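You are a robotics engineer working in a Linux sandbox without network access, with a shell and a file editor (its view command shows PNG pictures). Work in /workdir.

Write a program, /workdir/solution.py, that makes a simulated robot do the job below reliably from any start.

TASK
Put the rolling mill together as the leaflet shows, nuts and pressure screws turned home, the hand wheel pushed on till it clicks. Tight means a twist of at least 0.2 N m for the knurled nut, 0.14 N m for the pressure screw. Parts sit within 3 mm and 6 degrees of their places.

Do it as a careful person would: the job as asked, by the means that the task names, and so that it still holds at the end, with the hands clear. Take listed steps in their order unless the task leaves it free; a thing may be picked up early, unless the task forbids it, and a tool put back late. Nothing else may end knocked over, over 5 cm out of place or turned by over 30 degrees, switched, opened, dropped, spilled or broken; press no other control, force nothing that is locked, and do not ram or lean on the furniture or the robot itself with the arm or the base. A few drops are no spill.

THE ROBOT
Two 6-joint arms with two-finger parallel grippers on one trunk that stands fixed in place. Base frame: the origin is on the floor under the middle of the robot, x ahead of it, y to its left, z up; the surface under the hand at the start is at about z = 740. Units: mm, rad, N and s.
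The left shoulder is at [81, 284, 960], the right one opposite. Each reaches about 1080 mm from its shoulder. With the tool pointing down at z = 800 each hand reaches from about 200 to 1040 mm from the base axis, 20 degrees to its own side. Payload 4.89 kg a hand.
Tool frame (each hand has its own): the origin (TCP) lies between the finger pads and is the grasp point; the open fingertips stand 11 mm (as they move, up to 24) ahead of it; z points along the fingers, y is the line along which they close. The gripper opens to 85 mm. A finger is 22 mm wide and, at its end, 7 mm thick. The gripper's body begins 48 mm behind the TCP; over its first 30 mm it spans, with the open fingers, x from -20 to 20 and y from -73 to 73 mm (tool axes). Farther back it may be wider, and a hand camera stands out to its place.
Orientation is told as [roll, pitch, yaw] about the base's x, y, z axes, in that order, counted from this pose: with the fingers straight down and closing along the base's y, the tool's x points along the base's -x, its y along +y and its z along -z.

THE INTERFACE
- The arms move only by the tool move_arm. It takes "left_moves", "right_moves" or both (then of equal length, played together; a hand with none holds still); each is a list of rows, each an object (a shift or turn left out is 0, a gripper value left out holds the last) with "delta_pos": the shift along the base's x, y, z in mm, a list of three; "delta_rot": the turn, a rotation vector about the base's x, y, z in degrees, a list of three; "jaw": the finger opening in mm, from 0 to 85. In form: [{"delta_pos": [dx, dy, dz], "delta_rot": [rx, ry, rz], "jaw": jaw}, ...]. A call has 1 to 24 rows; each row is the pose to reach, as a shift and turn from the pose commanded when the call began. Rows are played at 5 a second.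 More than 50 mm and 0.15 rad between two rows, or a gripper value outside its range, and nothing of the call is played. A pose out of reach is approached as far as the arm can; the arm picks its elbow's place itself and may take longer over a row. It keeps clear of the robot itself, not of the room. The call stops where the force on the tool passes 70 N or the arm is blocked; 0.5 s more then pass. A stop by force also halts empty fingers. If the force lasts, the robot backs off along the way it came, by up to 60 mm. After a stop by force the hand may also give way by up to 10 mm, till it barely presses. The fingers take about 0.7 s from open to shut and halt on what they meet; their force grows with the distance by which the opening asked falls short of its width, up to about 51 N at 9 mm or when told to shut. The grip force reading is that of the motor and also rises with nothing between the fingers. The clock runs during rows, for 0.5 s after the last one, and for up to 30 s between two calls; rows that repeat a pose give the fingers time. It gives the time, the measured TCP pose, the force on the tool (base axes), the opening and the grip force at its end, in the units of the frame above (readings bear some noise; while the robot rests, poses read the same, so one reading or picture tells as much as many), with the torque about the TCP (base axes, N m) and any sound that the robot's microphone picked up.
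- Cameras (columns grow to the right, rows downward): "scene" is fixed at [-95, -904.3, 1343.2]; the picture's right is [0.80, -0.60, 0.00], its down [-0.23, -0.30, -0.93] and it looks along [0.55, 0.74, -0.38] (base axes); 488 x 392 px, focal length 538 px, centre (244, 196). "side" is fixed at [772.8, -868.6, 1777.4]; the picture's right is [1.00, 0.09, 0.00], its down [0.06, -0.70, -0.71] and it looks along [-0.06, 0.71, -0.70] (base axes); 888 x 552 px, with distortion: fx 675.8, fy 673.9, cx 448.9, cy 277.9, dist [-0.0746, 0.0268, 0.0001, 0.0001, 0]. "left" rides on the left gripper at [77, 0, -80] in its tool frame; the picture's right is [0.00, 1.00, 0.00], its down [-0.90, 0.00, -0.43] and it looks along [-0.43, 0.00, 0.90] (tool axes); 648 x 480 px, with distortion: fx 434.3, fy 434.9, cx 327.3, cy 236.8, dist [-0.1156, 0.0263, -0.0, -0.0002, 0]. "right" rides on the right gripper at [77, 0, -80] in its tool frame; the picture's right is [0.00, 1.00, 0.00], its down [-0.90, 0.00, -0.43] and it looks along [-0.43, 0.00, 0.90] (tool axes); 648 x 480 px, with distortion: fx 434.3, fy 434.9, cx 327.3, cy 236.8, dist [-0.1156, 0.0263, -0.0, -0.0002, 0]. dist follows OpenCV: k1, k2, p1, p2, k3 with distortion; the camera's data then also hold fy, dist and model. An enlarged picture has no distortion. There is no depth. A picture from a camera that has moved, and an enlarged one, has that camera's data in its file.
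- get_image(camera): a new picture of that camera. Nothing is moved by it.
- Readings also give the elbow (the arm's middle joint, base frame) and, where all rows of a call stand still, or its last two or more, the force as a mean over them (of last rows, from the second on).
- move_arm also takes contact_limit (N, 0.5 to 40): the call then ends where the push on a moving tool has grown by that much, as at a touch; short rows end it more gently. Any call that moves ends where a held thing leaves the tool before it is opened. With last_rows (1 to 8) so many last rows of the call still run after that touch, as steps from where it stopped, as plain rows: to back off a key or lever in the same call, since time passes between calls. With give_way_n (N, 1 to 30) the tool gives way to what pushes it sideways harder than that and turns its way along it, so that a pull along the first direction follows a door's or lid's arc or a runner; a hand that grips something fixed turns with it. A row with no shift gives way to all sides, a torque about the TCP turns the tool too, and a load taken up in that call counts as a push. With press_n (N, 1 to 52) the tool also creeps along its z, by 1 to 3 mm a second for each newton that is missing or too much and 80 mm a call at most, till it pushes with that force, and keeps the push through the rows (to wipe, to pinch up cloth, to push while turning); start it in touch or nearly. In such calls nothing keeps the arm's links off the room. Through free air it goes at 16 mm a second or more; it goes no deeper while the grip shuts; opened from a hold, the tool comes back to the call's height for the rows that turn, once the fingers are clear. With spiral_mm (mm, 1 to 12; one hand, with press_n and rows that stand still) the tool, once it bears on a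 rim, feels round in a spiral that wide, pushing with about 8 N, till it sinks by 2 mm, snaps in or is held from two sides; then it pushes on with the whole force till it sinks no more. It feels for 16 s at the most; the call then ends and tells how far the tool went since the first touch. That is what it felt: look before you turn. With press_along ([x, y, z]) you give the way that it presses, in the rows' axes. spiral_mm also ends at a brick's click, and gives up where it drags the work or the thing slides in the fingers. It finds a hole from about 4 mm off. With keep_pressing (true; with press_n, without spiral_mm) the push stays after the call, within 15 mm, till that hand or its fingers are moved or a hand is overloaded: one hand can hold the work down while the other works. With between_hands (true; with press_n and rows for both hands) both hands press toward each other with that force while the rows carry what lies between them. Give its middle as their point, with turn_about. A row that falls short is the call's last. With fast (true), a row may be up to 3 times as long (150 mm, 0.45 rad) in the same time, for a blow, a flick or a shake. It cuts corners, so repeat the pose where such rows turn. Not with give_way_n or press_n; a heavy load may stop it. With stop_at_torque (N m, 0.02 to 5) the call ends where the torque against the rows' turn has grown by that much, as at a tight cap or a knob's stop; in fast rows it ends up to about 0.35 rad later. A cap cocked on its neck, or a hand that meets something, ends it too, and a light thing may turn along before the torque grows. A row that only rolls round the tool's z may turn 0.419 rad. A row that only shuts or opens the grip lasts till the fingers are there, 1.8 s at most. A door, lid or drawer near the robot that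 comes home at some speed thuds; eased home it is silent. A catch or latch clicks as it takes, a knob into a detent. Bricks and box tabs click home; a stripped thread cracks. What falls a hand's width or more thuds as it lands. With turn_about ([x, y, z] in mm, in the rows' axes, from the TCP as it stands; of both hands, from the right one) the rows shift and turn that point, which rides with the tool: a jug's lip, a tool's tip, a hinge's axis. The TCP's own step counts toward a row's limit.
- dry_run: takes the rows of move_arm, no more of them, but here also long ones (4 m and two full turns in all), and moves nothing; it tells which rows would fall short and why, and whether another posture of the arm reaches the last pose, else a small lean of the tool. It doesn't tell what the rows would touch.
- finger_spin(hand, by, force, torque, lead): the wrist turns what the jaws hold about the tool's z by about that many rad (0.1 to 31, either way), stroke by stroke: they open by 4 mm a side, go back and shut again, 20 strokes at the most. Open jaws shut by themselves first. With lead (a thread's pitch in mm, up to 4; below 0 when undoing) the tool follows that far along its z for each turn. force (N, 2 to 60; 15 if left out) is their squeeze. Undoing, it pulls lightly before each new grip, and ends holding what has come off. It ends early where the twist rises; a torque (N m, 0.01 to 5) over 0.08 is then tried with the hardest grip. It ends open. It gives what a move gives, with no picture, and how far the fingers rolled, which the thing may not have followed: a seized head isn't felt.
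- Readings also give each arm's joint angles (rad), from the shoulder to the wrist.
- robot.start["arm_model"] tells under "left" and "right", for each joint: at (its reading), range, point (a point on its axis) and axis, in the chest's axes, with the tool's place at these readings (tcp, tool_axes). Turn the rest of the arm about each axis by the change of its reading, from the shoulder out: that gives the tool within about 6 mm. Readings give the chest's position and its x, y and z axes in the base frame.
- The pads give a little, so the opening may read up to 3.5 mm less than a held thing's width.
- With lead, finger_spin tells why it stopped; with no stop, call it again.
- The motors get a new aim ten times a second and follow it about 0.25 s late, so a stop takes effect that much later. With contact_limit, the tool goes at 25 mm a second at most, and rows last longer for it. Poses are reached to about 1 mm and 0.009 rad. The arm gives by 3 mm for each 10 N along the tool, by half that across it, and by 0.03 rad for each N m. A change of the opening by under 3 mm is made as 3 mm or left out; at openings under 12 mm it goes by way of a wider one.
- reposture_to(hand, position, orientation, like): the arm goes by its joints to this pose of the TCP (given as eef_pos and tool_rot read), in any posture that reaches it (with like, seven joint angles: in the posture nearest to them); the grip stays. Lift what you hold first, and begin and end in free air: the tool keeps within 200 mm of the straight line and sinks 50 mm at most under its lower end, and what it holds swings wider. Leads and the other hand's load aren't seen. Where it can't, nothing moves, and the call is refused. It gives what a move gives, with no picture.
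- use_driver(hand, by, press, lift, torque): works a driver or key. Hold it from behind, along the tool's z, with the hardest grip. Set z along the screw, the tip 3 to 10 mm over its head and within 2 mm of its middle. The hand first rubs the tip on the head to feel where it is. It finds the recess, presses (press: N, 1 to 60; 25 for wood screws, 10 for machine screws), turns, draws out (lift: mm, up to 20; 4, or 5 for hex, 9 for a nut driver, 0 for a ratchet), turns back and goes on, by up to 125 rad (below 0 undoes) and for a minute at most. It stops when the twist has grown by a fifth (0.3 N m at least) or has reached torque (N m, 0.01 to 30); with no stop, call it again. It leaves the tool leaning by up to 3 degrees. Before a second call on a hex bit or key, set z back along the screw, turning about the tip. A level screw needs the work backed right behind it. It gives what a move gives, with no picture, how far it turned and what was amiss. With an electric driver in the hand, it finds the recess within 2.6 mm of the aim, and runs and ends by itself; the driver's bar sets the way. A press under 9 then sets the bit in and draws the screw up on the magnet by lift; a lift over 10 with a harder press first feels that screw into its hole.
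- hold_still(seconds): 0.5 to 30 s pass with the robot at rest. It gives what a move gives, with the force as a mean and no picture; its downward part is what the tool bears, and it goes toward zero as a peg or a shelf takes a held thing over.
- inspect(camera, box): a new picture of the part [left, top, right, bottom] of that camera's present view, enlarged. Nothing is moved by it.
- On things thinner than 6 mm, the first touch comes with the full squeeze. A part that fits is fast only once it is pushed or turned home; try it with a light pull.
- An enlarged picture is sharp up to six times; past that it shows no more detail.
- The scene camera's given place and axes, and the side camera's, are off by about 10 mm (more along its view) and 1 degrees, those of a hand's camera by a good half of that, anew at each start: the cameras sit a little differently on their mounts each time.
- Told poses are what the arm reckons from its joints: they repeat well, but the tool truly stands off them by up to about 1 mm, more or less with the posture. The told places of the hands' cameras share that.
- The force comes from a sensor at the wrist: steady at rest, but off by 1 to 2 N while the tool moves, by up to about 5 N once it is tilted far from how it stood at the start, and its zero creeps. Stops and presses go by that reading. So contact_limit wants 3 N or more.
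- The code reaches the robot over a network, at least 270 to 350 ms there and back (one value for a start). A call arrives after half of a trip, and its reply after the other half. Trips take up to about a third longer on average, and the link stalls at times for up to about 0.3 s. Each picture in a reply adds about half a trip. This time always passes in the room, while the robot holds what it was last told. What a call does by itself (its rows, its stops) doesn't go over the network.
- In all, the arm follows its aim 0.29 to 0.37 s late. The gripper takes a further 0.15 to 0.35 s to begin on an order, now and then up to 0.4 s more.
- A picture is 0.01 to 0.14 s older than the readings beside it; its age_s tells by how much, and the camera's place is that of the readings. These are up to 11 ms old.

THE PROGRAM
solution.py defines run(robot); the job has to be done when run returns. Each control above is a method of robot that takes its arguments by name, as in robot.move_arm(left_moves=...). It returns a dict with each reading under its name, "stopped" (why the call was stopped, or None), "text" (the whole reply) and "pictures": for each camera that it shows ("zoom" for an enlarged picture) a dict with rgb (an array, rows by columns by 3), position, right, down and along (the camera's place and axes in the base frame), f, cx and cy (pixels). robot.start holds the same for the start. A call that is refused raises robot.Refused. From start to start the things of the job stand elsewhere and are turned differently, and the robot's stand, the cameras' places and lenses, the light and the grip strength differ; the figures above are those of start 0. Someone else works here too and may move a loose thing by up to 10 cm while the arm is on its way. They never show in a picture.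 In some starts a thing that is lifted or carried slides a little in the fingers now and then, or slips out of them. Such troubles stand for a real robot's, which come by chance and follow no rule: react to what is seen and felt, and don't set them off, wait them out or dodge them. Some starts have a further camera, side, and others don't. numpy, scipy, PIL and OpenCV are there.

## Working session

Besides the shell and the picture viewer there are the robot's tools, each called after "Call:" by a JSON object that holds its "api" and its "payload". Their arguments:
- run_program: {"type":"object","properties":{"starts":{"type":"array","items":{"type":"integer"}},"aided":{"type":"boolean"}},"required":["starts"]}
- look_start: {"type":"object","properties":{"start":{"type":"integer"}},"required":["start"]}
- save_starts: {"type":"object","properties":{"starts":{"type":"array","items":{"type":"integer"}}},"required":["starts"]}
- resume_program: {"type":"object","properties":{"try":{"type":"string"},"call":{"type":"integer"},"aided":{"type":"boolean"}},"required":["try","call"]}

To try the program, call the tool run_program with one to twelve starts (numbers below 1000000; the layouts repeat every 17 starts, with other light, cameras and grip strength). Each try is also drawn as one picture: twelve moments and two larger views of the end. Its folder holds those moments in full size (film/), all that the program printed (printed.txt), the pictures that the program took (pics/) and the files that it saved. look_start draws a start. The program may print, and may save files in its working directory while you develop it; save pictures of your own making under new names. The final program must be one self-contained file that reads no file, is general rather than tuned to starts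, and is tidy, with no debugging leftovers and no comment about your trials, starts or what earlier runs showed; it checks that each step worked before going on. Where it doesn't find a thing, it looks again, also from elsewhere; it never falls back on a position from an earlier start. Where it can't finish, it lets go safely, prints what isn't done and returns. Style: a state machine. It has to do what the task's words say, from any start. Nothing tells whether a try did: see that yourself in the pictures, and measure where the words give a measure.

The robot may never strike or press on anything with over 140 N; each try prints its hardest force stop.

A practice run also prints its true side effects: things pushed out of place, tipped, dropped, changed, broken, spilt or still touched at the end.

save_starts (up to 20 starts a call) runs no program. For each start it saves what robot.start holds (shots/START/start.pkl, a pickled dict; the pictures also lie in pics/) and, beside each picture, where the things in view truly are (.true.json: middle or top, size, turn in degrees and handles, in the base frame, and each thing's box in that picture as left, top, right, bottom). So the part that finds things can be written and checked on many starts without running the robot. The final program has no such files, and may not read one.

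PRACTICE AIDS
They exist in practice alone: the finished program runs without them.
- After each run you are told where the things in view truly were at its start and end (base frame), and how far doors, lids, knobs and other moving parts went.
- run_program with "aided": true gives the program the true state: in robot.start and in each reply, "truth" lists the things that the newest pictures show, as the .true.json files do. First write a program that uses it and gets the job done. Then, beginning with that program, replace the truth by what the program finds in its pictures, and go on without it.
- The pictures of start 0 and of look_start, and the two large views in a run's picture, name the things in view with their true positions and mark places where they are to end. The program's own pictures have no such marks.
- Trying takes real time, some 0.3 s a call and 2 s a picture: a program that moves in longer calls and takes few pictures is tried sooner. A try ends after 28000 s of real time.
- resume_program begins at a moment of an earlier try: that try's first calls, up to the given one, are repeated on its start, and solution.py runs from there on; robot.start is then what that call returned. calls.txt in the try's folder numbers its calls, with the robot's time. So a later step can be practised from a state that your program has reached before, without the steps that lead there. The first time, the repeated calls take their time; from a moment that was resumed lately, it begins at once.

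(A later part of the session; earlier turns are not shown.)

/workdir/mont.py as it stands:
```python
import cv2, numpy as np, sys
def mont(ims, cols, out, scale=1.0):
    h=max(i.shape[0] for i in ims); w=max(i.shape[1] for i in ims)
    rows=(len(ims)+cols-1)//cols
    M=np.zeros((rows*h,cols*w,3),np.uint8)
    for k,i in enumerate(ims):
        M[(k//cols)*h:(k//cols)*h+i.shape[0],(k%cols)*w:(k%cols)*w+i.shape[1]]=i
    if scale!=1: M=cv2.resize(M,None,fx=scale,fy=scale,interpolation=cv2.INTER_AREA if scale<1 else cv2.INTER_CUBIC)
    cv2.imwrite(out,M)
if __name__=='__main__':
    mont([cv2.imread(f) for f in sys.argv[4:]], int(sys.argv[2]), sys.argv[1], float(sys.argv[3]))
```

```bash
cd /workdir && cat src/c_vision.py && cat dev.py && cat kin0.py && cat exlib.py && cat tr.py
```

```text
# ---------------------------------------------------------------- vision


class Picture:
    """A picture with its lens, the pose of the tool that took it and the camera's mount on that tool."""

    def __init__(self, data, tool, mount, blockers=()):
        self.rgb = np.ascontiguousarray(data["rgb"], np.uint8)
        self.focal = np.array([data["f"], data.get("fy", data["f"])], float)
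        self.centre = np.array([data["cx"], data["cy"]], float) - 0.5
        self.lens = np.array(data.get("dist", (0, 0)), float)[:2]
        self.tool, self.mount = tool, mount
        self.blockers = list(blockers)
        self._slopes = None

    @property
    def camera(self):
        return self.tool @ self.mount

    @property
    def slopes(self):
        """Gradients of the three colours, along the columns and along the rows."""
        if self._slopes is None:
            tones = cv2.GaussianBlur(np.sqrt(self.rgb.astype(np.float32) + 12) * 20, (0, 0), 0.9)
            self._slopes = [cv2.Sobel(tones, -1, dx, 1 - dx, scale=0.125) for dx in (1, 0)]
        return self._slopes

    def pixels(self, points):
        """Pixel places of points given in the camera's frame."""
        flat = points[:, :2] / np.maximum(points[:, 2:], 1.0)
        square = np.minimum((flat ** 2).sum(1, keepdims=True), 2.0)
        return flat * (1 + self.lens[0] * square + self.lens[1] * square ** 2) * self.focal + self.centre

    def project(self, points):
        return self.pixels(apply(inverse(self.camera), np.atleast_2d(points)))

    def rays(self, pixels):
        """Directions, in base axes, in which the pixels look."""
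        bent = flat = (np.atleast_2d(pixels) - self.centre) / self.focal
        for _ in range(8):
            square = (flat ** 2).sum(1, keepdims=True)
            flat = bent / (1 + self.lens[0] * square + self.lens[1] * square ** 2)
        return unit(np.c_[flat, np.ones(len(flat))] @ self.camera[:3, :3].T)

    def on_level(self, pixels, level):
        """The points at a given height that the pixels show."""
        eye, rays = self.camera[:3, 3], self.rays(pixels)
        return eye + rays * (level - eye[2]) / np.minimum(rays[:, 2:], -0.05)

    def contains(self, pixels, margin=3):
        return ((pixels > margin) & (pixels < np.array(self.rgb.shape[1::-1]) - 1 - margin)).all(1)

    def outline(self, shape, seen, blockers=()):
        """Visible edge points of a shape posed in the camera's frame: indices, pixels and normals."""
        back = inverse(seen)
        index = shape.visible(back[:3, 3])
        points = apply(seen, shape.points[index])
        pixels = self.pixels(points)
        keep = self.contains(pixels) & (points[:, 2] > 20)
        for other, place in [*self.blockers, *blockers]:
            into = inverse(place) @ self.camera
            keep[keep] = ~other.hides(apply(into, points[keep]), into[:3, 3])
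        index, points, pixels = index[keep], points[keep], pixels[keep]
        along = self.pixels(points + 0.5 * shape.tangents[index] @ seen[:3, :3].T) - pixels
        keep = np.linalg.norm(along, axis=1) > 0.1 * self.focal[0] / points[:, 2]
        return index[keep], pixels[keep], unit(along[keep])[:, ::-1] * (1, -1)

    def edge_offsets(self, pixels, normals, reach):
        """For each pixel, how far along its normal the likeliest edge lies, and how clear it is (0 to 1)."""
        steps = np.arange(-np.ceil(reach) - 1, np.ceil(reach) + 2)
        grid = (pixels[:, None] + steps[None, :, None] * normals[:, None]).astype(np.float32)
        gx, gy = (cv2.remap(slope, grid[..., 0], grid[..., 1], cv2.INTER_LINEAR) for slope in self.slopes)
        nx, ny = normals[:, 0, None, None], normals[:, 1, None, None]
        across = np.sqrt(((gx * nx + gy * ny) ** 2).mean(2))
        along = np.sqrt(((gy * nx - gx * ny) ** 2).mean(2))
        before, here, after = across[:, :-2], across[:, 1:-1], across[:, 2:]
        peak = (here >= before) & (here > after) & (here > 1.8 * along[:, 1:-1])
        offsets = steps[1:-1] + 0.5 * (after - before) / np.maximum(2 * here - before - after, 1e-6) * peak
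        clarity = peak * here ** 2 / (here ** 2 + EDGE_CONTRAST ** 2)
        best = np.argmax(clarity * here ** 0.25 * np.exp(-1.5 * (offsets / reach) ** 2), 1)
        rows = np.arange(len(best))
        return offsets[rows, best], clarity[rows, best]


EDGE_CONTRAST = 2.5


def fit_edges(sights, places, spread, reaches):
    """Adjust parameters till the edges of shapes lie on the edges in pictures.

    sights: (picture, shape, blockers) triples; places(x): each shape's pose in its camera's frame;
    spread: prior deviation of each parameter; reaches: search range in mm for each round.
    Returns the parameters, the share of each sight's edges that was found, and the covariance.
    """
    spread = np.asarray(spread, float)
    x = np.zeros(len(spread))
    normal, support = np.eye(len(x)), []
    for reach in reaches:
        seen = places(x)
        nudged = [places(x + 0.01 * row) for row in np.eye(len(x))]
        rows, gaps, weights, widths, support = [], [], [], [], []
        for k, (picture, shape, blockers) in enumerate(sights):
            index, pixels, normals = picture.outline(shape, seen[k], blockers)
            if len(index) < 8:
                support.append(0.0)
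                continue
            points = shape.points[index]
            scale = picture.focal[0] / np.median(apply(seen[k], points)[:, 2])
            width = max(reach * scale, 1.5)
            offsets, clarity = picture.edge_offsets(pixels, normals, width)
            slopes = [((picture.pixels(apply(place[k], points)) - pixels) * normals).sum(1) for place in nudged]
            rows.append(np.array(slopes).T * 100 * spread)
            gaps.append(offsets)
            weights.append(clarity / (1.0 + 0.5 * width) ** 2)
            widths.append(np.full(len(index), width))
            support.append(float(np.mean(clarity * (np.abs(offsets) < max(0.5 * scale, 1.2)))))
        if not rows:
            break
        rows, gaps, weights, widths = np.vstack(rows), *map(np.concatenate, (gaps, weights, widths))
        step = np.zeros(len(x))
        for tolerance in (1.0, 0.6, 0.4, 0.3):
            robust = weights / (1 + ((gaps - rows @ step) / (tolerance * widths)) ** 2) ** 2
            normal = rows.T @ (rows * robust[:, None]) + np.eye(len(x))
            step = np.linalg.solve(normal, rows.T @ (robust * gaps) - x / spread)
        x = x + step * spread
    return x, support, np.linalg.inv(normal) * np.outer(spread, spread)
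import pickle,glob,os,sys
def load(*names):
    g={}
    for f in sorted(glob.glob('/workdir/src/*.py')):
        if not names or os.path.basename(f)[0] in names: exec(compile(open(f).read(),f,'exec'),g)
    return g
globals().update(load(*os.environ.get('MODS','')))
from mont import mont
def campose(p):
    T=np.eye(4); R=np.c_[p['right'],p['down'],p['along']]; u,_,v=np.linalg.svd(R); T[:3,:3]=u@v; T[:3,3]=p['position']; return T
def toolpose(st,h):
    return pose(*st[h+'_eef_pos'],*np.degrees(st[h+'_tool_rot']))@np.diag([-1.,1,-1,1])
def told_mount(start,h):
    s=pickle.load(open(f'/workdir/shots/{start}/start.pkl','rb')); return inverse(toolpose(s,h))@campose(s['pictures'][h])
def P(run,name,mounts=None,start=0):
    d=pickle.load(open(glob.glob(f'/workdir/runs/{run}*/{name}.pkl')[0],'rb')); st=d['state']
    h='left' if np.linalg.norm(d['position']-st['left_eef_pos'])<130 else 'right'
    m=told_mount(start,h)
    p=Picture(d,campose(d)@inverse(m),m if mounts is None else mounts[h]); p.hand=h; p.width=st[h+'_grip_width']; p.name=name
    return p
def draw(pic,items,scale=1,im=None):
    if im is None: im=cv2.resize(pic.rgb[...,::-1],None,fx=scale,fy=scale,interpolation=cv2.INTER_CUBIC)
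    for it in items:
        sh,seen=it[:2]
        i,px,n=pic.outline(sh,seen,it[2] if len(it)>2 else ())
        for q in px: cv2.circle(im,tuple(np.round(((q+.5)*scale-.5)*16).astype(int)),12,(255,0,255),-1,cv2.LINE_AA,4)
    return im
def fitdims(build,dims,free,pics,places,spread,reaches,blockers=lambda k:()):
    """joint fit of poses and dimensions"""
    dims=dict(dims); spread=np.r_[spread,[2.0]*len(free)]; n=len(spread)-len(free); x=np.zeros(n)
    for reach in reaches:
        sh=build(**dims); seen=places(x); nud=[places(x+.01*r) for r in np.eye(n)]
        dP=[]
        for f in free:
            e=build(**{**dims,f:dims[f]+.01}).edges[sh.index]; dP.append(e[:,0]+sh.share[:,None]*(e[:,1]-e[:,0]))
        A=[];g=[];w=[];W=[];sup=[]
        for k,p in enumerate(pics):
            i,px,nm=p.outline(sh,seen[k],blockers(k)); pts=sh.points[i]
            if len(i)<5: sup.append(0); continue
            sc=p.focal[0]/np.median(apply(seen[k],pts)[:,2]); wd=max(reach*sc,1.5)
            o,c=p.edge_offsets(px,nm,wd)
            J=[((p.pixels(apply(q[k],pts))-px)*nm).sum(1) for q in nud]+[((p.pixels(apply(seen[k],q[i]))-px)*nm).sum(1) for q in dP]
            A.append(np.array(J).T*100*spread); g.append(o); w.append(c/(1+.5*wd)**2); W.append(np.full(len(i),wd)); sup.append(np.mean(c*(np.abs(o)<max(.5*sc,1.2))))
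        A=np.vstack(A); g,w,W=map(np.concatenate,(g,w,W)); st=np.zeros(len(spread))
        for t in (1,.6,.4,.3):
            r=w/(1+((g-A@st)/(t*W))**2)**2; N=A.T@(A*r[:,None])+np.eye(len(st)); st=np.linalg.solve(N,A.T@(r*g)-np.r_[x,np.zeros(len(free))]/spread)
        st*=spread; x=x+st[:n]
        for f,d in zip(free,st[n:]): dims[f]+=d
    sd=np.sqrt(np.diag(np.linalg.inv(N)))*spread
    print('support',np.round(sup,2)); print(', '.join(f'{f}={dims[f]:.2f}({s:.2f})' for f,s in zip(free,sd[n:])))
    return x,dims
np.set_printoptions(precision=2,suppress=True,linewidth=200)
import numpy as np,pickle,glob
from exlib import *
def ik(side,p,R):
    s=1 if side=='left' else -1
    B=np.array([60,420*s,960.]); z=R[:,2]; W=p-242*z-B
    r=np.hypot(W[0],W[1]); phi=np.arctan2(W[1],W[0])+s*np.arcsin(134/r)
    u=np.array([np.cos(phi),np.sin(phi),0]); v=np.array([-u[1],u[0],0])
    a=np.cross(z,v); a/=np.linalg.norm(a)
    P=W-100*a; x,h=P@u,P[2]; D=np.hypot(x,h)
    if D>816.9: return None,D
    q4=np.arccos((D*D-425**2-392**2)/(2*425*392))
    q2=np.arctan2(x,h)-np.arctan2(392*np.sin(q4),425+392*np.cos(q4))
    q5=q2+q4+np.arctan2(a[2],a@u)
    q6=np.arccos(-s*z@v)
    n=np.cross(z,a)
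    q7=-s*np.arctan2(-R[:,0]@n,-R[:,0]@a)
    return np.array([-s*phi,q2,0,q4,q5,q6,q7]),D
if __name__=='__main__':
  for f in sorted(glob.glob('runs/004_start0/*.pkl')):
    d=pickle.load(open(f,'rb')); st=d['state']
    h='left' if np.linalg.norm(d['position']-st['left_eef_pos'])<130 else 'right'
    q,D=ik(h,np.array(st[h+'_eef_pos']),toolR(st[h+'_tool_rot']))
    print(f[16:],h,st[h+'_eef_pos'],st[h+'_tool_rot'],round(D),None if q is None else np.round(q-st[h+'_joint angles'],3))
import numpy as np, cv2, pickle, time
from scipy.spatial.transform import Rotation as Rot
R0=np.diag([-1.,1,-1])
def toolR(rpy): return Rot.from_euler('xyz',rpy).as_matrix()@R0
def RD(r=0,p=0,y=0): return toolR(np.radians([r,p,y]))
class B:
    def __init__(s,robot):
        s.r=robot; s.last=robot.start; s.n=0
    def pos(s,h): return np.array(s.last[h+'_eef_pos'],float)
    def rot(s,h): return toolR(s.last[h+'_tool_rot'])
    def up(s,r):
        if 'left_eef_pos' in r or 'right_eef_pos' in r: s.last={**s.last,**r}
        return r
    def go(s,h,p=None,R=None,jaw=None,step=45,**kw):
        while True:
            p0,Rc=s.pos(h),s.rot(h)
            pt=p0 if p is None else np.array(p,float); Rt=Rc if R is None else R
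            d=pt-p0; rv=Rot.from_matrix(Rt@Rc.T).as_rotvec()
            n=max(1,int(np.ceil(max(np.linalg.norm(d)/step,np.linalg.norm(rv)/0.14))))
            m=min(n,24)
            rows=[dict(delta_pos=list(map(float,d*k/n)),delta_rot=list(map(float,np.degrees(rv)*k/n))) for k in range(1,m+1)]
            if jaw is not None:
                for r in rows: r['jaw']=float(jaw)
            r=s.up(s.r.move_arm(**{h+'_moves':rows},**kw))
            if r['stopped'] or m==n: return r
    def snap(s,cam,name,box=None):
        r=s.r.get_image(camera=cam) if box is None else s.r.inspect(camera=cam,box=box)
        p=r['pictures'][cam if box is None else 'zoom']
        pickle.dump(dict(p,truth=r.get('truth'),state={k:v for k,v in s.last.items() if k not in('pictures','text','truth','arm_model')}),open(name+'.pkl','wb'))
        cv2.imwrite(name+'.png',p['rgb'][...,::-1])
        return r
CAMP=np.array([77.,0,-80]); CAMA=np.array([-0.43,0,0.903])
def lookpose(target,dist,yaw=0,elev=90):
    """tool pose with camera looking at target from elevation elev (90 = straight down), heading yaw"""
    R=RD(0,25.5-(90-elev),yaw)
    a=R@CAMA
    return np.array(target)-a*dist-R@CAMP,R
def proj(p,X):
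    d=np.array(X,float)-p['position']; x=d@p['right']/(d@p['along']); y=d@p['down']/(d@p['along'])
    k=p.get('dist',[0,0]); r2=x*x+y*y; g=1+k[0]*r2+k[1]*r2*r2
    return np.array([p['cx']+p['f']*x*g,p['cy']+p.get('fy',p['f'])*y*g])
def view(b,h,name,target,dist,yaw=0,elev=90,half=None):
    p,R=lookpose(target,dist,yaw,elev)
    r=b.go(h,p,R)
    if r['stopped']: print(name,r['stopped'])
    if half is None: return b.snap(h,name)
    w=434*half/dist
    return b.snap(h,name,[int(327-w*1.35),int(237-w),int(327+w*1.35),int(237+w)])
import json,glob,pickle
def truth(s):
    d={}
    for f in glob.glob(f'shots/{s}/pics/*.true.json'):
        for t in json.load(open(f))['things']:
            d[(t['name'],tuple(t.get('centre',t.get('top',()))))]=t
    return sorted(d.values(),key=lambda t:t['name'])
if __name__=='__main__':
    for s in range(17):
        st=pickle.load(open(f'shots/{s}/start.pkl','rb'))
        print(s,st['left_eef_pos'],st['right_eef_pos'],st['chest position'],list(st['pictures']))
        print('   ','; '.join(f"{t['name'][:8]} {[int(v) for v in t['centre']]} {int(t['yaw'])}" for t in truth(s)))
```

```bash
cd /workdir && cat m_parts.py m_w.py m_cal.py m_f2.py m_joint.py mont.py; python3 tr.py
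```

```text
from dev import *
from m_frame import frame,D
M=pickle.load(open('mounts0.pkl','rb'))
def bearing(h,top,bottom,L=22.5,W=15,l=17.5,w=11.7,r=9.3,zt=0,zb=0,n=8):
    xs=-r*np.cos(np.linspace(.35,np.pi-.35,n+1))
    def prof(x,z): return np.sqrt(np.maximum(r*r-x*x,0))
    et=np.sqrt(r*r-zt**2) if top else None; eb=np.sqrt(r*r-zb**2) if bottom else None
    e=et if top else eb
    xs=-e*np.cos(np.linspace(0,np.pi,n+1))
    hi=h-(np.sqrt(np.maximum(r*r-xs**2,0))-zt if top else 0*xs); lo=(np.sqrt(np.maximum(r*r-xs**2,0))-(zt if top else zb) if bottom else 0*xs)
    s=[Prism([(lo[i],xs[i]),(hi[i],xs[i]),(hi[i+1],xs[i+1]),(lo[i+1],xs[i+1])],-W,W,1) for i in range(n)]
    for a in (1,-1):
        s+=[box(a*e,a*l,-w,w,0,h),box(a*e,a*L,w,W,0,h),box(a*e,a*L,-w,-W,0,h)]
    return Shape(s,spacing=1)
def saddle(h=20,L=22.5,W=15,l=17.5,w=11.7,r=9.3,zt=1): return bearing(h,1,0,L,W,l,w,r,zt)
def double(h=41,L=22.5,W=15,l=17.5,w=11.7,r=9.3,zt=1): return bearing(h,1,1,L,W,l,w,r,zt)
def arch(h=32,L=22.5,W=15,l=17.5,w=11.7,r=9.3,zb=1): return bearing(h,0,1,L,W,l,w,r,0,zb)
def plate(L=48,W=12,h=12,sx=35,r=5,R=5.5):
    return Shape([box(-L,L,-W,W,0,h)],[mark(circle(r,(sx,0)),h),mark(circle(r,(-sx,0)),h),mark(circle(R),h)],spacing=1)
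def nut(R=12.4,Rt=11.7,h=14.5,c=4,rc=8,r=4.2,ch=.8):
    return Shape([cylinder(R,c,h-ch),cylinder(Rt,h-ch,h),cylinder(rc,0,c)],[mark(circle(r),h)],spacing=1)
def feed(X=24,Y=28,y=25.3,z0=23,z1=26,h=33,sx=12,sy=17):
    return Shape([box(-X,X,-y,y,z0,z1),box(-X,X,y,Y,z0,h),box(-X,X,-y,-Y,z0,h),box(-sx,sx,-sy,sy,0,z0)],spacing=1)
def guard(X=28,Y=12.5,h=118,t=2.5):
    return Shape([box(-X,X,Y-t,Y,0,h),box(-X,-X+t,-Y,Y-t,0,h),box(X,X-t,-Y,Y-t,0,h),box(-X+t,X-t,-Y,Y-t,h-t,h)],spacing=1.5)
def roller(R=19,B=38,r=9,g0=76,g1=90,G=19,e=85,t=102,rt=6,z=28):
    c=lambda r,a,b:cylinder(r,a,b,(z,0),1,48)
    return Shape([c(R,-B,B),c(r,-e,g0),c(G,g0,g1),c(rt,-t,-e)],spacing=1)
def cradle(X=72,Y=48,h=6,b0=19,b1=23,bl=28,bh=12):
    return Shape([box(-X,X,-Y,Y,0,h)]+[box(a*43+b*b0,a*43+b*b1,-bl,bl,h,bh) for a in(1,-1) for b in (1,-1)])
def wheel(R=42,ri=33,W=6,hr=11,h0=8,h1=14,b=6,z=48,ch=2,sw=3.3,st=3):
    n=48; ring=lambda r:circle(r,(z,0),n)
    o,m,i=ring(R),ring(R-ch),ring(ri)
    s=[]
    for k in range(n):
        j=(k+1)%n
        s+=[Prism([i[k],m[k],m[j],i[j]],-W,W,1),Prism([m[k],o[k],o[j],m[j]],-W+ch,W-ch,1)]
    s+=[cylinder(hr,-h0,h1,(z,0),1)]
    return Shape(s,[mark(circle(b,(z,0)),h1,1,1),mark(circle(b,(z,0)),-h0,-1,1)],spacing=1)
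def stand(X=42,Y=28,h=6,w0=7,w1=15,wl=38,wh=28):
    return Shape([box(-X,X,-Y,Y,0,h),box(-wl,wl,w0,w1,h,wh),box(-wl,wl,-w0,-w1,h,wh)])
def screws(X=17,Y=52,h=20,sy=32,R=15,k0=42,k1=52,r=4.7):
    return Shape([box(-X,X,-Y,Y,0,h)]+[q for a in(1,-1) for q in (cylinder(R,k0,k1,(0,a*sy)),cylinder(r,h,k0,(0,a*sy)))],spacing=1.5)
def go(f,names,T,reaches=(4,3,3,2,2,1.5,1,1,.7,.5,.5,.4),blk=(),fix=(),**kw):
    pics=[P(*n.split(':'),M) for n in names]
    def places(x):
        F=moved(T,np.r_[x[:3],0,0,x[3]])
        return [inverse(shifted(p.camera,x[4+3*k:7+3*k]))@F for k,p in enumerate(pics)]
    d={**D(f),**kw}; print(f.__name__)
    x,d=fitdims(f,d,[k for k in d if k not in fix],pics,places,[2,2,.1,2]+[.4]*3*len(pics),reaches,lambda k:blk)
    print('pose',T[:3,3]+x[:3],round(heading(T)+x[3],2),' view err',np.abs(x[4:]).max().round(2))
    sh=f(**d); s=places(x)
    return [draw(p,[(sh,q,blk)]) for p,q in zip(pics,s)],sh,moved(T,np.r_[x[:3],0,0,x[3]])
N=lambda n,l:[f'006:{n}{i}' for i in l]
if __name__=='__main__':
    o=[]
    o+=go(saddle,N('sad',range(5)),pose(531,238,740,yaw=-16))[0][1:3]
    o+=go(double,N('dbl',range(3))+['004:dbl_a','004:dbl_b','004:dbl_top'],pose(611,347,740,yaw=9))[0][:1]
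    o+=go(arch,N('arch',range(4))+['004:arch_a'],pose(704,203,740,yaw=0))[0][2:3]
    o+=go(plate,N('plate',range(4))+['004:br_top'],pose(685,421,740,yaw=72))[0][2:3]
    o+=go(nut,N('nut',range(4)),pose(477,-107,740))[0][1:2]
    o+=go(feed,N('feed',range(5)),pose(548,-20,740,yaw=52))[0][1:4:2]
    o+=go(guard,N('guard',(0,1,2,4))+['004:g_top','004:g_a'],pose(841,441,740,yaw=224))[0][1:3]
    a,sh,T=go(roller,N('roll',range(3))+N('tip',range(4))+N('gear',range(3))+['004:rol_top','004:rol_front','004:rol_side'],pose(707,-233,740)); o+=a[:2]
    o+=go(cradle,N('roll',range(3))+['004:rol_top','004:rol_front','004:rol_side'],pose(750,-233,740),blk=[(sh,T),(sh,shifted(T,(86,0,0)))])[0][3:4]
    a,sh,T=go(wheel,N('wheel',range(5))+N('wheelb',range(2))+['004:wh_a','004:wh_b'],pose(570,-333,740),blk=[(stand(),pose(570,-333,740))]); o+=a[3:6:2]
    o+=go(stand,N('wheel',range(5))+N('wheelb',range(2))+['004:wh_a','004:wh_b'],T,blk=[(sh,T)])[0][2:3]
    o+=go(screws,N('screw',range(1,4))+['004:scr_top','004:scr_front'],pose(800,290,740))[0][:4:3]
    mont(o,5,'view/a.png',.6)
    for r,n in (('004','g_b'),('006','screw0'),('006','dbl3'),('006','dbl4'),('006','guard3')):
        st=pickle.load(open(glob.glob(f'runs/{r}*/{n}.pkl')[0],'rb'))['state']; q=st['left_joint angles']; ph=-q[0]
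        u=np.array([np.cos(ph),np.sin(ph),0]); v=np.array([-u[1],u[0],0]); B=np.array([60,420,960]); Z=np.array([0,0,1])
        E=B+425*(np.sin(q[1])*u+np.cos(q[1])*Z); W=E+392*(np.sin(q[1]+q[3])*u+np.cos(q[1]+q[3])*Z)
        print(n,q,'elbow',E,'wrist',W,'v',v,st['left_eef_pos'])
from m_parts import *
def wheel(R=45,ri=36,W=7,hr=12,h0=9,h1=15,b=6.3,z=51,ch=2):
    n=48; ring=lambda r:circle(r,(z,0),n)
    o,m,i=ring(R),ring(R-ch),ring(ri)
    s=[]
    for k in range(n):
        j=(k+1)%n
        s+=[Prism([i[k],m[k],m[j],i[j]],-W,W,1),Prism([m[k],o[k],o[j],m[j]],-W+ch,W-ch,1)]
    s+=[cylinder(hr,-h0,h1,(z,0),1)]
    return Shape(s,[mark(circle(b,(z,0)),h1,1,1),mark(circle(b,(z,0)),-h0,-1,1)],spacing=1)
def stand(X=45,Y=30,h=5,w0=8,w1=18,wl=40,wh=29):
    return Shape([box(-X,X,-Y,Y,0,h),box(-wl,wl,w0,w1,h,wh),box(-wl,wl,-w0,-w1,h,wh)])
ims=N('wheel',range(5))+N('wheelb',range(2))+['004:wh_a','004:wh_b','004:wh_top']
R=(6,5,4,3,3,2,2,1.5,1,1,.7,.5,.5,.4)
a,sh,T=go(wheel,ims,pose(577,-334,740),R,blk=[(stand(),pose(577,-334,740))],fix=['ch']); o=a[:7]
o+=go(stand,ims,T,R,blk=[(sh,T)])[0][2:3]
mont(o,4,'view/a.png',.7)
from dev import *
from m_frame import D
M=pickle.load(open('mounts0.pkl','rb'))
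def finger(x=11,y0=1.2,y1=6.4,L=37.5,r=4,yi=0):
    # pad of the finger on +y, inner face at y=0, tip at z=0
    a=np.linspace(0,np.pi/2,7)
    o=[(-L,-x)]+[(-r+r*np.sin(t),-x+r-r*np.cos(t)) for t in a]+[(-r+r*np.cos(t),x-r+r*np.sin(t)) for t in a]+[(-L,x)]
    return Shape([Prism(o,yi,y1,1)],[np.array([[(x,y0,-L),(x,y0,-r),(1,0,0),(1,0,0)]],float)],plain=[box(-7.5,7.5,y1,y1+6,-L-10,-7)],spacing=.7)
def tip(w): 
    return -33.6+np.sqrt(57.15**2-(w/2-5.5)**2)
if __name__=='__main__':
  o=[]
  for h in ('left','right'):
    base=[P('005',f'G{z}{h[0]}{w}',M) for z,w in (('',85),('z',50),('z',25),('z',0),('',50),('',25),('',0))]
    print([p.width for p in base],[round(tip(p.width),1) for p in base])
    pics=base+base; n=len(base)
    def places(x):
        out=[]
        for k,p in enumerate(pics):
            j=[0,1,2,3,1,2,3][k%n]
            T=pose(0,p.width/2+x[10+j],tip(p.width)+x[6+j])
            if k>=n: T=np.diag([1,-1,1,1.])@T
            out.append(inverse(p.mount@twist(x[:6]))@T)
        return out
    d=D(finger)
    x,d=fitdims(finger,d,['y0','y1','L','r'],pics,places,[.01,.5,2,.01,.2,.2]+[2]*4+[.1]*4,[2,2,1.5,1,1,.7,.5,.3,.3,.2])
    print(h,x)
    s=places(x); sh=finger(**d)
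    o+=[draw(base[k],[(sh,s[k]),(sh,s[k+n])]) for k in (0,1,3)]
  mont(o,3,'view/a.png',1)
from m_parts import *
M1=pickle.load(open('mounts1.pkl','rb'))
M['left']=M['left']@twist([-0.57,1.09,0.93,0.05,0.01,-0.04])@np.diag([1/(1-.0103),1/(1-.0103),1,1])
M['right']=M['right']@twist([-0.9,0.54,-1.13,-0.05,0.11,-0.06])@np.diag([1/(1-.0012),1/(1-.0012),1,1])
pickle.dump(M,open('mounts2.pkl','wb'))
def frame(bx=79.5,by0=-76,by1=107.5,bz=13.5,px0=18.2,px1=46.6,py0=41.2,py1=62.7,pz=136.3,sill=41.7,sx=35,sy=52,sr=3.9,st=3,sz=161,ex0=52.4,ex1=71.5,ey=16.7,ez=55.5,tx0=57.4,tx1=66.5,ty=10.7,tz=71.7,gx=33,gix=29,gy0=67,giy0=71,giy1=97,gy1=101,gz=22,hx=64,hy0=-62,hy1=62,hr=8.6,hz=19):
    s=[box(-bx,bx,by0,by1,0,bz)]
    for a in (1,-1):
        s+=[box(-px0,px0,a*py0,a*py1,bz,sill),box(a*ex0,a*ex1,-ey,ey,bz,ez),box(a*tx0,a*tx1,-ty,ty,ez,tz),box(a*gix,a*gx,gy0,gy1,bz,gz)]
        s+=[Prism(circle(hr,(a*hx,y),6),bz,hz) for y in (hy0,hy1)]
        for b in (1,-1):
            s+=[box(a*px0,a*px1,b*py0,b*py1,bz,pz),cylinder(sr,pz,sz-1,(a*sx,b*sy),count=16),cylinder(st,sz-1,sz,(a*sx,b*sy),count=16)]
    s+=[box(-gix,gix,gy0,giy0,bz,gz),box(-gix,gix,giy1,gy1,bz,gz)]
    return Shape(s)
if __name__=='__main__':
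    names=[f'005:Fl{i}' for i in range(8)]+N('post',range(5))+N('pocket',range(5))+N('tenon',range(5))+[f'005:Fr{i}' for i in range(6)]+['004:f_front','004:f_right','004:f_right2']
    o=go(frame,names,pose(699.5,50.7,740.2),(2,1.5,1.5,1,1,.7,.7,.5,.5))[0]
    mont([o[k] for k in (3,9,14,15,20,28)],3,'view/a.png',1)
    go(saddle,N('sad',range(5)),pose(530.3,238.4,740.2,yaw=-15.5),(1,.7,.5,.4),zt=0.01,h=20)
    go(double,N('dbl',range(3))+['004:dbl_a','004:dbl_b','004:dbl_top'],pose(610.5,347.7,740.2,yaw=9),(1,.7,.5,.4),zt=0.01,h=40.5)
    go(plate,N('plate',range(4))+['004:br_top'],pose(684.6,421.5,740.2,yaw=71.8),(1,.7,.5,.4),r=4.75)
    go(guard,N('guard',(0,1,2,4))+['004:g_top','004:g_a'],pose(841,442,740.2,yaw=224),(2,1,.7,.5,.4),fix=['t'])
    go(feed,N('feed',range(5)),pose(548,-19,740.2,yaw=52),(1,.7,.5,.4),z0=22.5,z1=25.3,h=32.3)
    go(screws,N('screw',range(1,4))+['004:scr_top','004:scr_front'],pose(804,291,740.2),(2,1,.7,.5,.4),X=18,Y=55,sy=36,R=17.8,k0=41.5,k1=51.5)
from m_parts import *
from m_cal import finger
import m_frame
def tip(w): return -32.5+np.sqrt(57.15**2-(w/2-5.5)**2)
fg=finger(11,1.55,6.55,37.5,5)
FD=dict(bx=79,by0=-76,by1=107.5,bz=13,px0=18.2,px1=46.6,py0=41.2,py1=62.7,pz=136.3,sill=41.7,sx=35,sy=52,sr=3,sz=161,ex0=52.4,ex1=71.5,ey=16.7,ez=55.5,tx0=57.4,tx1=66.5,ty=10.7,tz=71.7,gx=33,gix=29,gy0=67,giy0=71,giy1=97,gy1=101,gz=22)
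objs={'left':[(saddle(20,22.5,15,17.5,11.5,9.4,0),pose(530,238.9,740,yaw=-15.5),N('sad',range(5))),
 (double(40.5,22.5,15,17.5,11.5,9.4,0),pose(609.7,348,740,yaw=8.9),N('dbl',range(3))+['004:dbl_a','004:dbl_b','004:dbl_top']),
 (arch(32,22.5,15,17.5,11.5,9.4,0),pose(702.8,203.8,740,yaw=.3),N('arch',range(4))),
 (plate(48,12,12,35,4.75,5.5),pose(683.6,421.8,740,yaw=71.75),N('plate',range(4))),
 (frame(**FD),pose(699.5,51,740),[f'005:Fl{i}' for i in range(8)]+N('post',range(5)))],
 'right':[(frame(**FD),pose(699.5,51,740),[f'005:Fr{i}' for i in range(6)]+['004:f_front','004:f_right','004:f_right2']),
 (roller(20,36,9,77,91,21.3,82,99,6,27),pose(707,-234,740),N('roll',range(3))+['004:rol_top','004:rol_front','004:rol_side'])]}
out={}
for h in ('left','right'):
  for fs in (0.001,1):
    base=[P('005',f'G{z}{h[0]}{w}',M) for z,w in (('',85),('z',50),('z',25))]
    sights=[(p,fg,()) for p in base*2]; own=[]
    for j,(sh,T,ns) in enumerate(objs[h]):
        for n in ns: sights.append((P(*n.split(':'),M),sh,())); own.append(j)
    no=len(objs[h])
    def places(x):
        mt=M[h]@twist(x[:6]); S=np.diag([1+x[6]/100,1+x[6]/100,1,1]); o=[]
        for k,p in enumerate(base*2):
            o.append(S@inverse(mt)@np.diag([1,1 if k<3 else -1,1,1.])@pose(0,p.width/2,tip(p.width)+x[7]))
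        for k,j in enumerate(own):
            e=x[8+4*no+3*k:11+4*no+3*k]; q=x[8+4*j:12+4*j]
            o.append(S@inverse(shifted(sights[6+k][0].tool,e)@mt)@moved(objs[h][j][1],np.r_[q[:3],0,0,q[3]]))
        return o
    x,sup,C=fit_edges(sights,places,[3,3,3,.5,.5,.5,fs,.3]+[2,2,1,1]*no+[.4]*3*len(own),[2,1.5,1,.7,.5,.4,.4])
    print(h,'mount',x[:6],'f%',x[6].round(2),np.sqrt(C[6,6]).round(2),'tip',x[7].round(2),np.round(sup,2))
    for j in range(no): print('   ',objs[h][j][1][:3,3]+x[8+4*j:11+4*j],x[11+4*j].round(2))
    print(x[8+4*no:].reshape(-1,3).T)
    if fs<.1: out[h]=M[h]@twist(x[:6])
pickle.dump(out,open('mounts1.pkl','wb'))
import cv2, numpy as np, sys
def mont(ims, cols, out, scale=1.0):
    h=max(i.shape[0] for i in ims); w=max(i.shape[1] for i in ims)
    rows=(len(ims)+cols-1)//cols
    M=np.zeros((rows*h,cols*w,3),np.uint8)
    for k,i in enumerate(ims):
        M[(k//cols)*h:(k//cols)*h+i.shape[0],(k%cols)*w:(k%cols)*w+i.shape[1]]=i
    if scale!=1: M=cv2.resize(M,None,fx=scale,fy=scale,interpolation=cv2.INTER_AREA if scale<1 else cv2.INTER_CUBIC)
    cv2.imwrite(out,M)
if __name__=='__main__':
    mont([cv2.imread(f) for f in sys.argv[4:]], int(sys.argv[2]), sys.argv[1], float(sys.argv[3]))
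0 [442.1, 344.5, 1087.2] [547.7, -118.6, 1088.7] [-0.1, -0.2, 960.2] ['scene', 'right', 'left', 'side']
    arch bea [838, 159, 756] -93; arch bea [704, 203, 756] -90; bridge p [685, 421, 746] -18; bridge p [516, 395, 746] 164; double b [611, 347, 760] -81; double b [897, 327, 760] 12; feed tab [506, 141, 756] -46; feed tab [548, -20, 756] 142; gear gua [841, 441, 799] 134; knurled  [477, -107, 747] -65; knurled  [871, -28, 747] -56; knurled  [617, 289, 747] 4; long rol [707, -240, 768] 0; saddle b [531, 238, 750] -106; saddle b [516, 298, 750] -116; short ro [793, -224, 768] -180
1 [589.2, 338.9, 1119.9] [544.1, -135.4, 1074.8] [-0.1, 0.1, 959.9] ['scene', 'right', 'left', 'side']
    arch bea [750, 304, 756] -91; arch bea [848, 332, 756] -55; bridge p [699, 137, 746] -9; bridge p [681, 567, 746] -7; double b [692, 35, 760] -12; double b [736, 473, 760] -53; feed tab [755, -70, 756] -66; feed tab [738, -156, 756] -75; gear gua [896, 453, 799] 118; knurled  [983, 6, 747] -54; knurled  [822, -20, 747] 131; knurled  [845, 246, 747] -153; long rol [857, -190, 768] 0; saddle b [679, 257, 750] -82; saddle b [759, 402, 750] -95; short ro [943, -174, 768] -180
2 [439.7, 411.5, 1077.4] [470.4, -61.0, 1155.5] [-0.0, 0.1, 960.1] ['scene', 'right', 'left', 'side']
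    arch bea [932, 243, 756] -72; arch bea [798, 276, 756] -76; bridge p [616, 479, 746] 41; bridge p [794, 566, 746] -109; double b [952, 69, 760] -160; double b [729, 426, 760] 59; feed tab [694, -90, 756] -2; feed tab [668, -367, 756] 75; gear gua [817, 366, 799] 73; knurled  [923, -4, 747] -78; knurled  [636, 349, 747] -131; knurled  [861, -24, 747] 46; long rol [807, -189, 768] 0; saddle b [664, 157, 750] -90; saddle b [634, 243, 750] -97; short ro [893, -174, 768] -180
3 [380.6, 411.2, 1079.6] [473.7, 20.2, 1111.6] [0.1, -0.1, 959.9] ['scene', 'right', 'left', 'side']
    arch bea [554, 287, 756] -103; arch bea [519, 399, 756] -99; bridge p [627, 573, 746] -83; bridge p [473, 528, 746] -37; double b [364, 1, 760] 47; double b [486, 283, 760] 87; feed tab [432, -116, 756] -163; feed tab [493, -375, 756] 0; gear gua [383, 337, 799] -176; knurled  [418, 132, 747] -78; knurled  [372, 109, 747] -110; knurled  [567, -57, 747] 176; long rol [557, -190, 768] 0; saddle b [374, 213, 750] -104; saddle b [383, 408, 750] -70; short ro [643, -174, 768] -180
4 [526.8, 359.5, 1104.5] [470.7, -58.5, 1160.2] [-0.1, -0.1, 959.8] ['scene', 'right', 'left', 'side']
    arch bea [679, 203, 756] -111; arch bea [775, 312, 756] -80; bridge p [733, 424, 746] 57; bridge p [575, 523, 746] -67; double b [850, 413, 760] 20; double b [550, 430, 760] 93; feed tab [679, -215, 756] -93; feed tab [596, 28, 756] -30; gear gua [599, 101, 799] 94; knurled  [883, 82, 747] 89; knurled  [913, -131, 747] -151; knurled  [863, 182, 747] -7; long rol [757, -240, 768] 0; saddle b [681, 318, 750] -63; saddle b [551, 261, 750] -60; short ro [843, -224, 768] -180
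5 [418.4, 373.3, 1140.2] [472.7, -41.4, 1107.1] [0.1, 0.1, 960.0] ['scene', 'right', 'left', 'side']
    arch bea [631, 184, 756] -124; arch bea [403, 234, 756] -99; bridge p [698, 370, 746] 141; bridge p [477, 432, 746] 82; double b [367, 29, 760] 125; double b [650, 76, 760] 12; feed tab [396, -76, 756] -169; feed tab [420, -161, 756] -55; gear gua [460, 310, 799] 13; knurled  [344, 86, 747] 175; knurled  [288, 18, 747] 15; knurled  [485, 208, 747] -36; long rol [507, -239, 768] 0; saddle b [302, 191, 750] -82; saddle b [340, 340, 750] -88; short ro [593, -224, 768] -180
6 [408.1, 384.4, 1123.5] [469.2, -70.8, 1146.1] [-0.0, 0.2, 959.9] ['scene', 'right', 'left', 'side']
    arch bea [735, 133, 756] -74; arch bea [613, 203, 756] -84; bridge p [712, 434, 746] -154; bridge p [601, 457, 746] -61; double b [534, 258, 760] 148; double b [462, 427, 760] 146; feed tab [460, -121, 756] -89; feed tab [439, -254, 756] 87; gear gua [598, 331, 799] -76; knurled  [501, 41, 747] 97; knurled  [510, -244, 747] 58; knurled  [385, 212, 747] 131; long rol [607, -239, 768] 0; saddle b [423, 144, 750] -71; saddle b [442, 275, 750] -54; short ro [693, -224, 768] -180
7 [443.3, 495.6, 1142.8] [474.2, 1.6, 1156.0] [0.0, -0.1, 960.0] ['scene', 'right', 'left', 'side']
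    arch bea [782, 260, 756] -122; arch bea [777, 366, 756] -86; bridge p [607, 413, 746] 84; bridge p [782, 575, 746] 125; double b [697, 312, 760] 148; double b [992, 391, 760] -40; feed tab [747, -45, 756] 172; feed tab [998, -240, 756] 180; gear gua [701, 431, 799] 88; knurled  [568, 127, 747] 151; knurled  [624, -162, 747] -102; knurled  [899, 2, 747] -160; long rol [757, -190, 768] 0; saddle b [575, 225, 750] -75; saddle b [566, 352, 750] -92; short ro [843, -174, 768] -180
8 [416.2, 375.9, 1062.5] [557.1, -60.6, 1090.2] [-0.0, 0.1, 959.8] ['scene', 'right', 'left', 'side']
    arch bea [825, 241, 756] -118; arch bea [842, 322, 756] -91; bridge p [756, 385, 746] -102; bridge p [774, 498, 746] -29; double b [634, 175, 760] 26; double b [624, 482, 760] 75; feed tab [933, -92, 756] -152; feed tab [640, -192, 756] 122; gear gua [894, 418, 799] 143; knurled  [772, 310, 747] 145; knurled  [847, -66, 747] -109; knurled  [922, 53, 747] 25; long rol [807, -240, 768] 0; saddle b [604, 257, 750] -75; saddle b [681, 257, 750] -111; short ro [893, -224, 768] -180
9 [452.3, 458.0, 1057.3] [471.2, -56.3, 1143.6] [-0.1, -0.1, 960.0] ['scene', 'right', 'left', 'side']
    arch bea [869, 246, 756] -90; arch bea [757, 385, 756] -91; bridge p [953, 493, 746] 84; bridge p [804, 553, 746] 121; double b [998, 101, 760] 22; double b [639, 579, 760] -20; feed tab [733, 147, 756] 85; feed tab [733, -113, 756] -116; gear gua [669, 476, 799] -39; knurled  [823, 349, 747] 39; knurled  [875, 316, 747] 109; knurled  [719, 257, 747] -18; long rol [857, -189, 768] 0; saddle b [655, 223, 750] -124; saddle b [677, 363, 750] -93; short ro [943, -174, 768] -180
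10 [367.7, 423.8, 1115.9] [560.3, 7.4, 1069.6] [-0.1, 0.1, 960.1] ['scene', 'right', 'left', 'side']
    arch bea [522, 266, 756] -72; arch bea [546, 325, 756] -68; bridge p [501, 587, 746] 160; bridge p [386, 505, 746] -122; double b [613, -38, 760] 31; double b [577, 543, 760] -19; feed tab [526, -43, 756] -146; feed tab [397, -121, 756] -31; gear gua [401, 389, 799] 49; knurled  [368, 86, 747] 26; knurled  [416, 122, 747] 77; knurled  [331, 307, 747] 179; long rol [557, -190, 768] 0; saddle b [390, 236, 750] -62; saddle b [496, 387, 750] -101; short ro [643, -174, 768] -180
11 [464.8, 387.5, 1071.6] [559.1, -40.1, 1075.6] [-0.1, 0.0, 960.0] ['scene', 'right', 'left', 'side']
    arch bea [816, 222, 756] -95; arch bea [837, 335, 756] -63; bridge p [686, 419, 746] -23; bridge p [799, 437, 746] 141; double b [611, 48, 760] -148; double b [730, -86, 760] 161; feed tab [722, -469, 756] 148; feed tab [655, -154, 756] 72; gear gua [729, 286, 799] -60; knurled  [607, 392, 747] -44; knurled  [644, -250, 747] 97; knurled  [926, 75, 747] -33; long rol [807, -240, 768] 0; saddle b [696, 192, 750] -75; saddle b [592, 314, 750] -86; short ro [893, -224, 768] -180
12 [388.9, 403.3, 1087.1] [556.9, -62.9, 1072.3] [-0.2, -0.0, 960.0] ['scene', 'right', 'left', 'side']
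    arch bea [519, 191, 756] -83; arch bea [542, 276, 756] -120; bridge p [601, 500, 746] 170; bridge p [501, 411, 746] -112; double b [750, 194, 760] -55; double b [797, 368, 760] -99; feed tab [447, -42, 756] 110; feed tab [436, -438, 756] -153; gear gua [653, 261, 799] -172; knurled  [720, 88, 747] 27; knurled  [406, 115, 747] -24; knurled  [498, -151, 747] 116; long rol [607, -240, 768] 0; saddle b [425, 221, 750] -122; saddle b [437, 316, 750] -65; short ro [693, -224, 768] -180
13 [513.6, 323.9, 1116.1] [471.7, -46.9, 1122.8] [0.2, -0.1, 960.1] ['scene', 'right', 'left', 'side']
    arch bea [874, 240, 756] -109; arch bea [735, 321, 756] -87; bridge p [570, 107, 746] -89; bridge p [687, 540, 746] -46; double b [713, 434, 760] -8; double b [819, 441, 760] -107; feed tab [591, -10, 756] -66; feed tab [631, -109, 756] 41; gear gua [627, 338, 799] 81; knurled  [654, 142, 747] 96; knurled  [863, -21, 747] 73; knurled  [882, 116, 747] 51; long rol [757, -189, 768] 0; saddle b [561, 260, 750] -62; saddle b [627, 397, 750] -110; short ro [843, -174, 768] -180
14 [466.3, 527.1, 1092.2] [473.6, 26.2, 1126.0] [-0.0, -0.0, 960.0] ['scene', 'right', 'left', 'side']
    arch bea [643, 247, 756] -105; arch bea [564, 349, 756] -102; bridge p [414, 131, 746] 13; bridge p [418, 481, 746] 80; double b [571, 416, 760] -62; double b [669, 444, 760] -109; feed tab [583, -40, 756] 179; feed tab [340, 153, 756] 29; gear gua [521, 515, 799] 26; knurled  [426, 29, 747] 13; knurled  [665, 123, 747] -57; knurled  [337, 56, 747] -22; long rol [557, -190, 768] 0; saddle b [366, 273, 750] -93; saddle b [432, 260, 750] -125; short ro [643, -174, 768] -180
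15 [494.2, 520.1, 1106.2] [556.8, -64.7, 1060.9] [-0.1, 0.2, 960.1] ['scene', 'right', 'left', 'side']
    arch bea [772, 246, 756] -103; arch bea [743, 370, 756] -94; bridge p [591, 505, 746] -155; bridge p [777, 563, 746] -17; double b [676, 422, 760] 75; double b [589, -8, 760] 73; feed tab [574, 112, 756] -80; feed tab [558, -134, 756] 9; gear gua [935, 478, 799] -121; knurled  [822, -51, 747] -57; knurled  [670, -188, 747] 35; knurled  [746, 317, 747] 69; long rol [757, -190, 768] 0; saddle b [601, 249, 750] -86; saddle b [593, 340, 750] -67; short ro [843, -174, 768] -180
16 [540.5, 505.9, 1149.4] [472.6, -37.5, 1159.7] [0.1, -0.2, 960.0] ['scene', 'right', 'left', 'side']
    arch bea [831, 346, 756] -68; arch bea [919, 302, 756] -91; bridge p [738, 375, 746] 104; bridge p [744, 535, 746] 133; double b [938, 209, 760] 142; double b [623, 154, 760] -88; feed tab [931, 36, 756] -46; feed tab [614, -5, 756] 131; gear gua [984, 575, 799] 112; knurled  [608, 533, 747] 169; knurled  [696, -78, 747] 63; knurled  [738, 307, 747] -71; long rol [807, -140, 768] 0; saddle b [598, 332, 750] -111; saddle b [646, 458, 750] -85; short ro [893, -124, 768] -180
```

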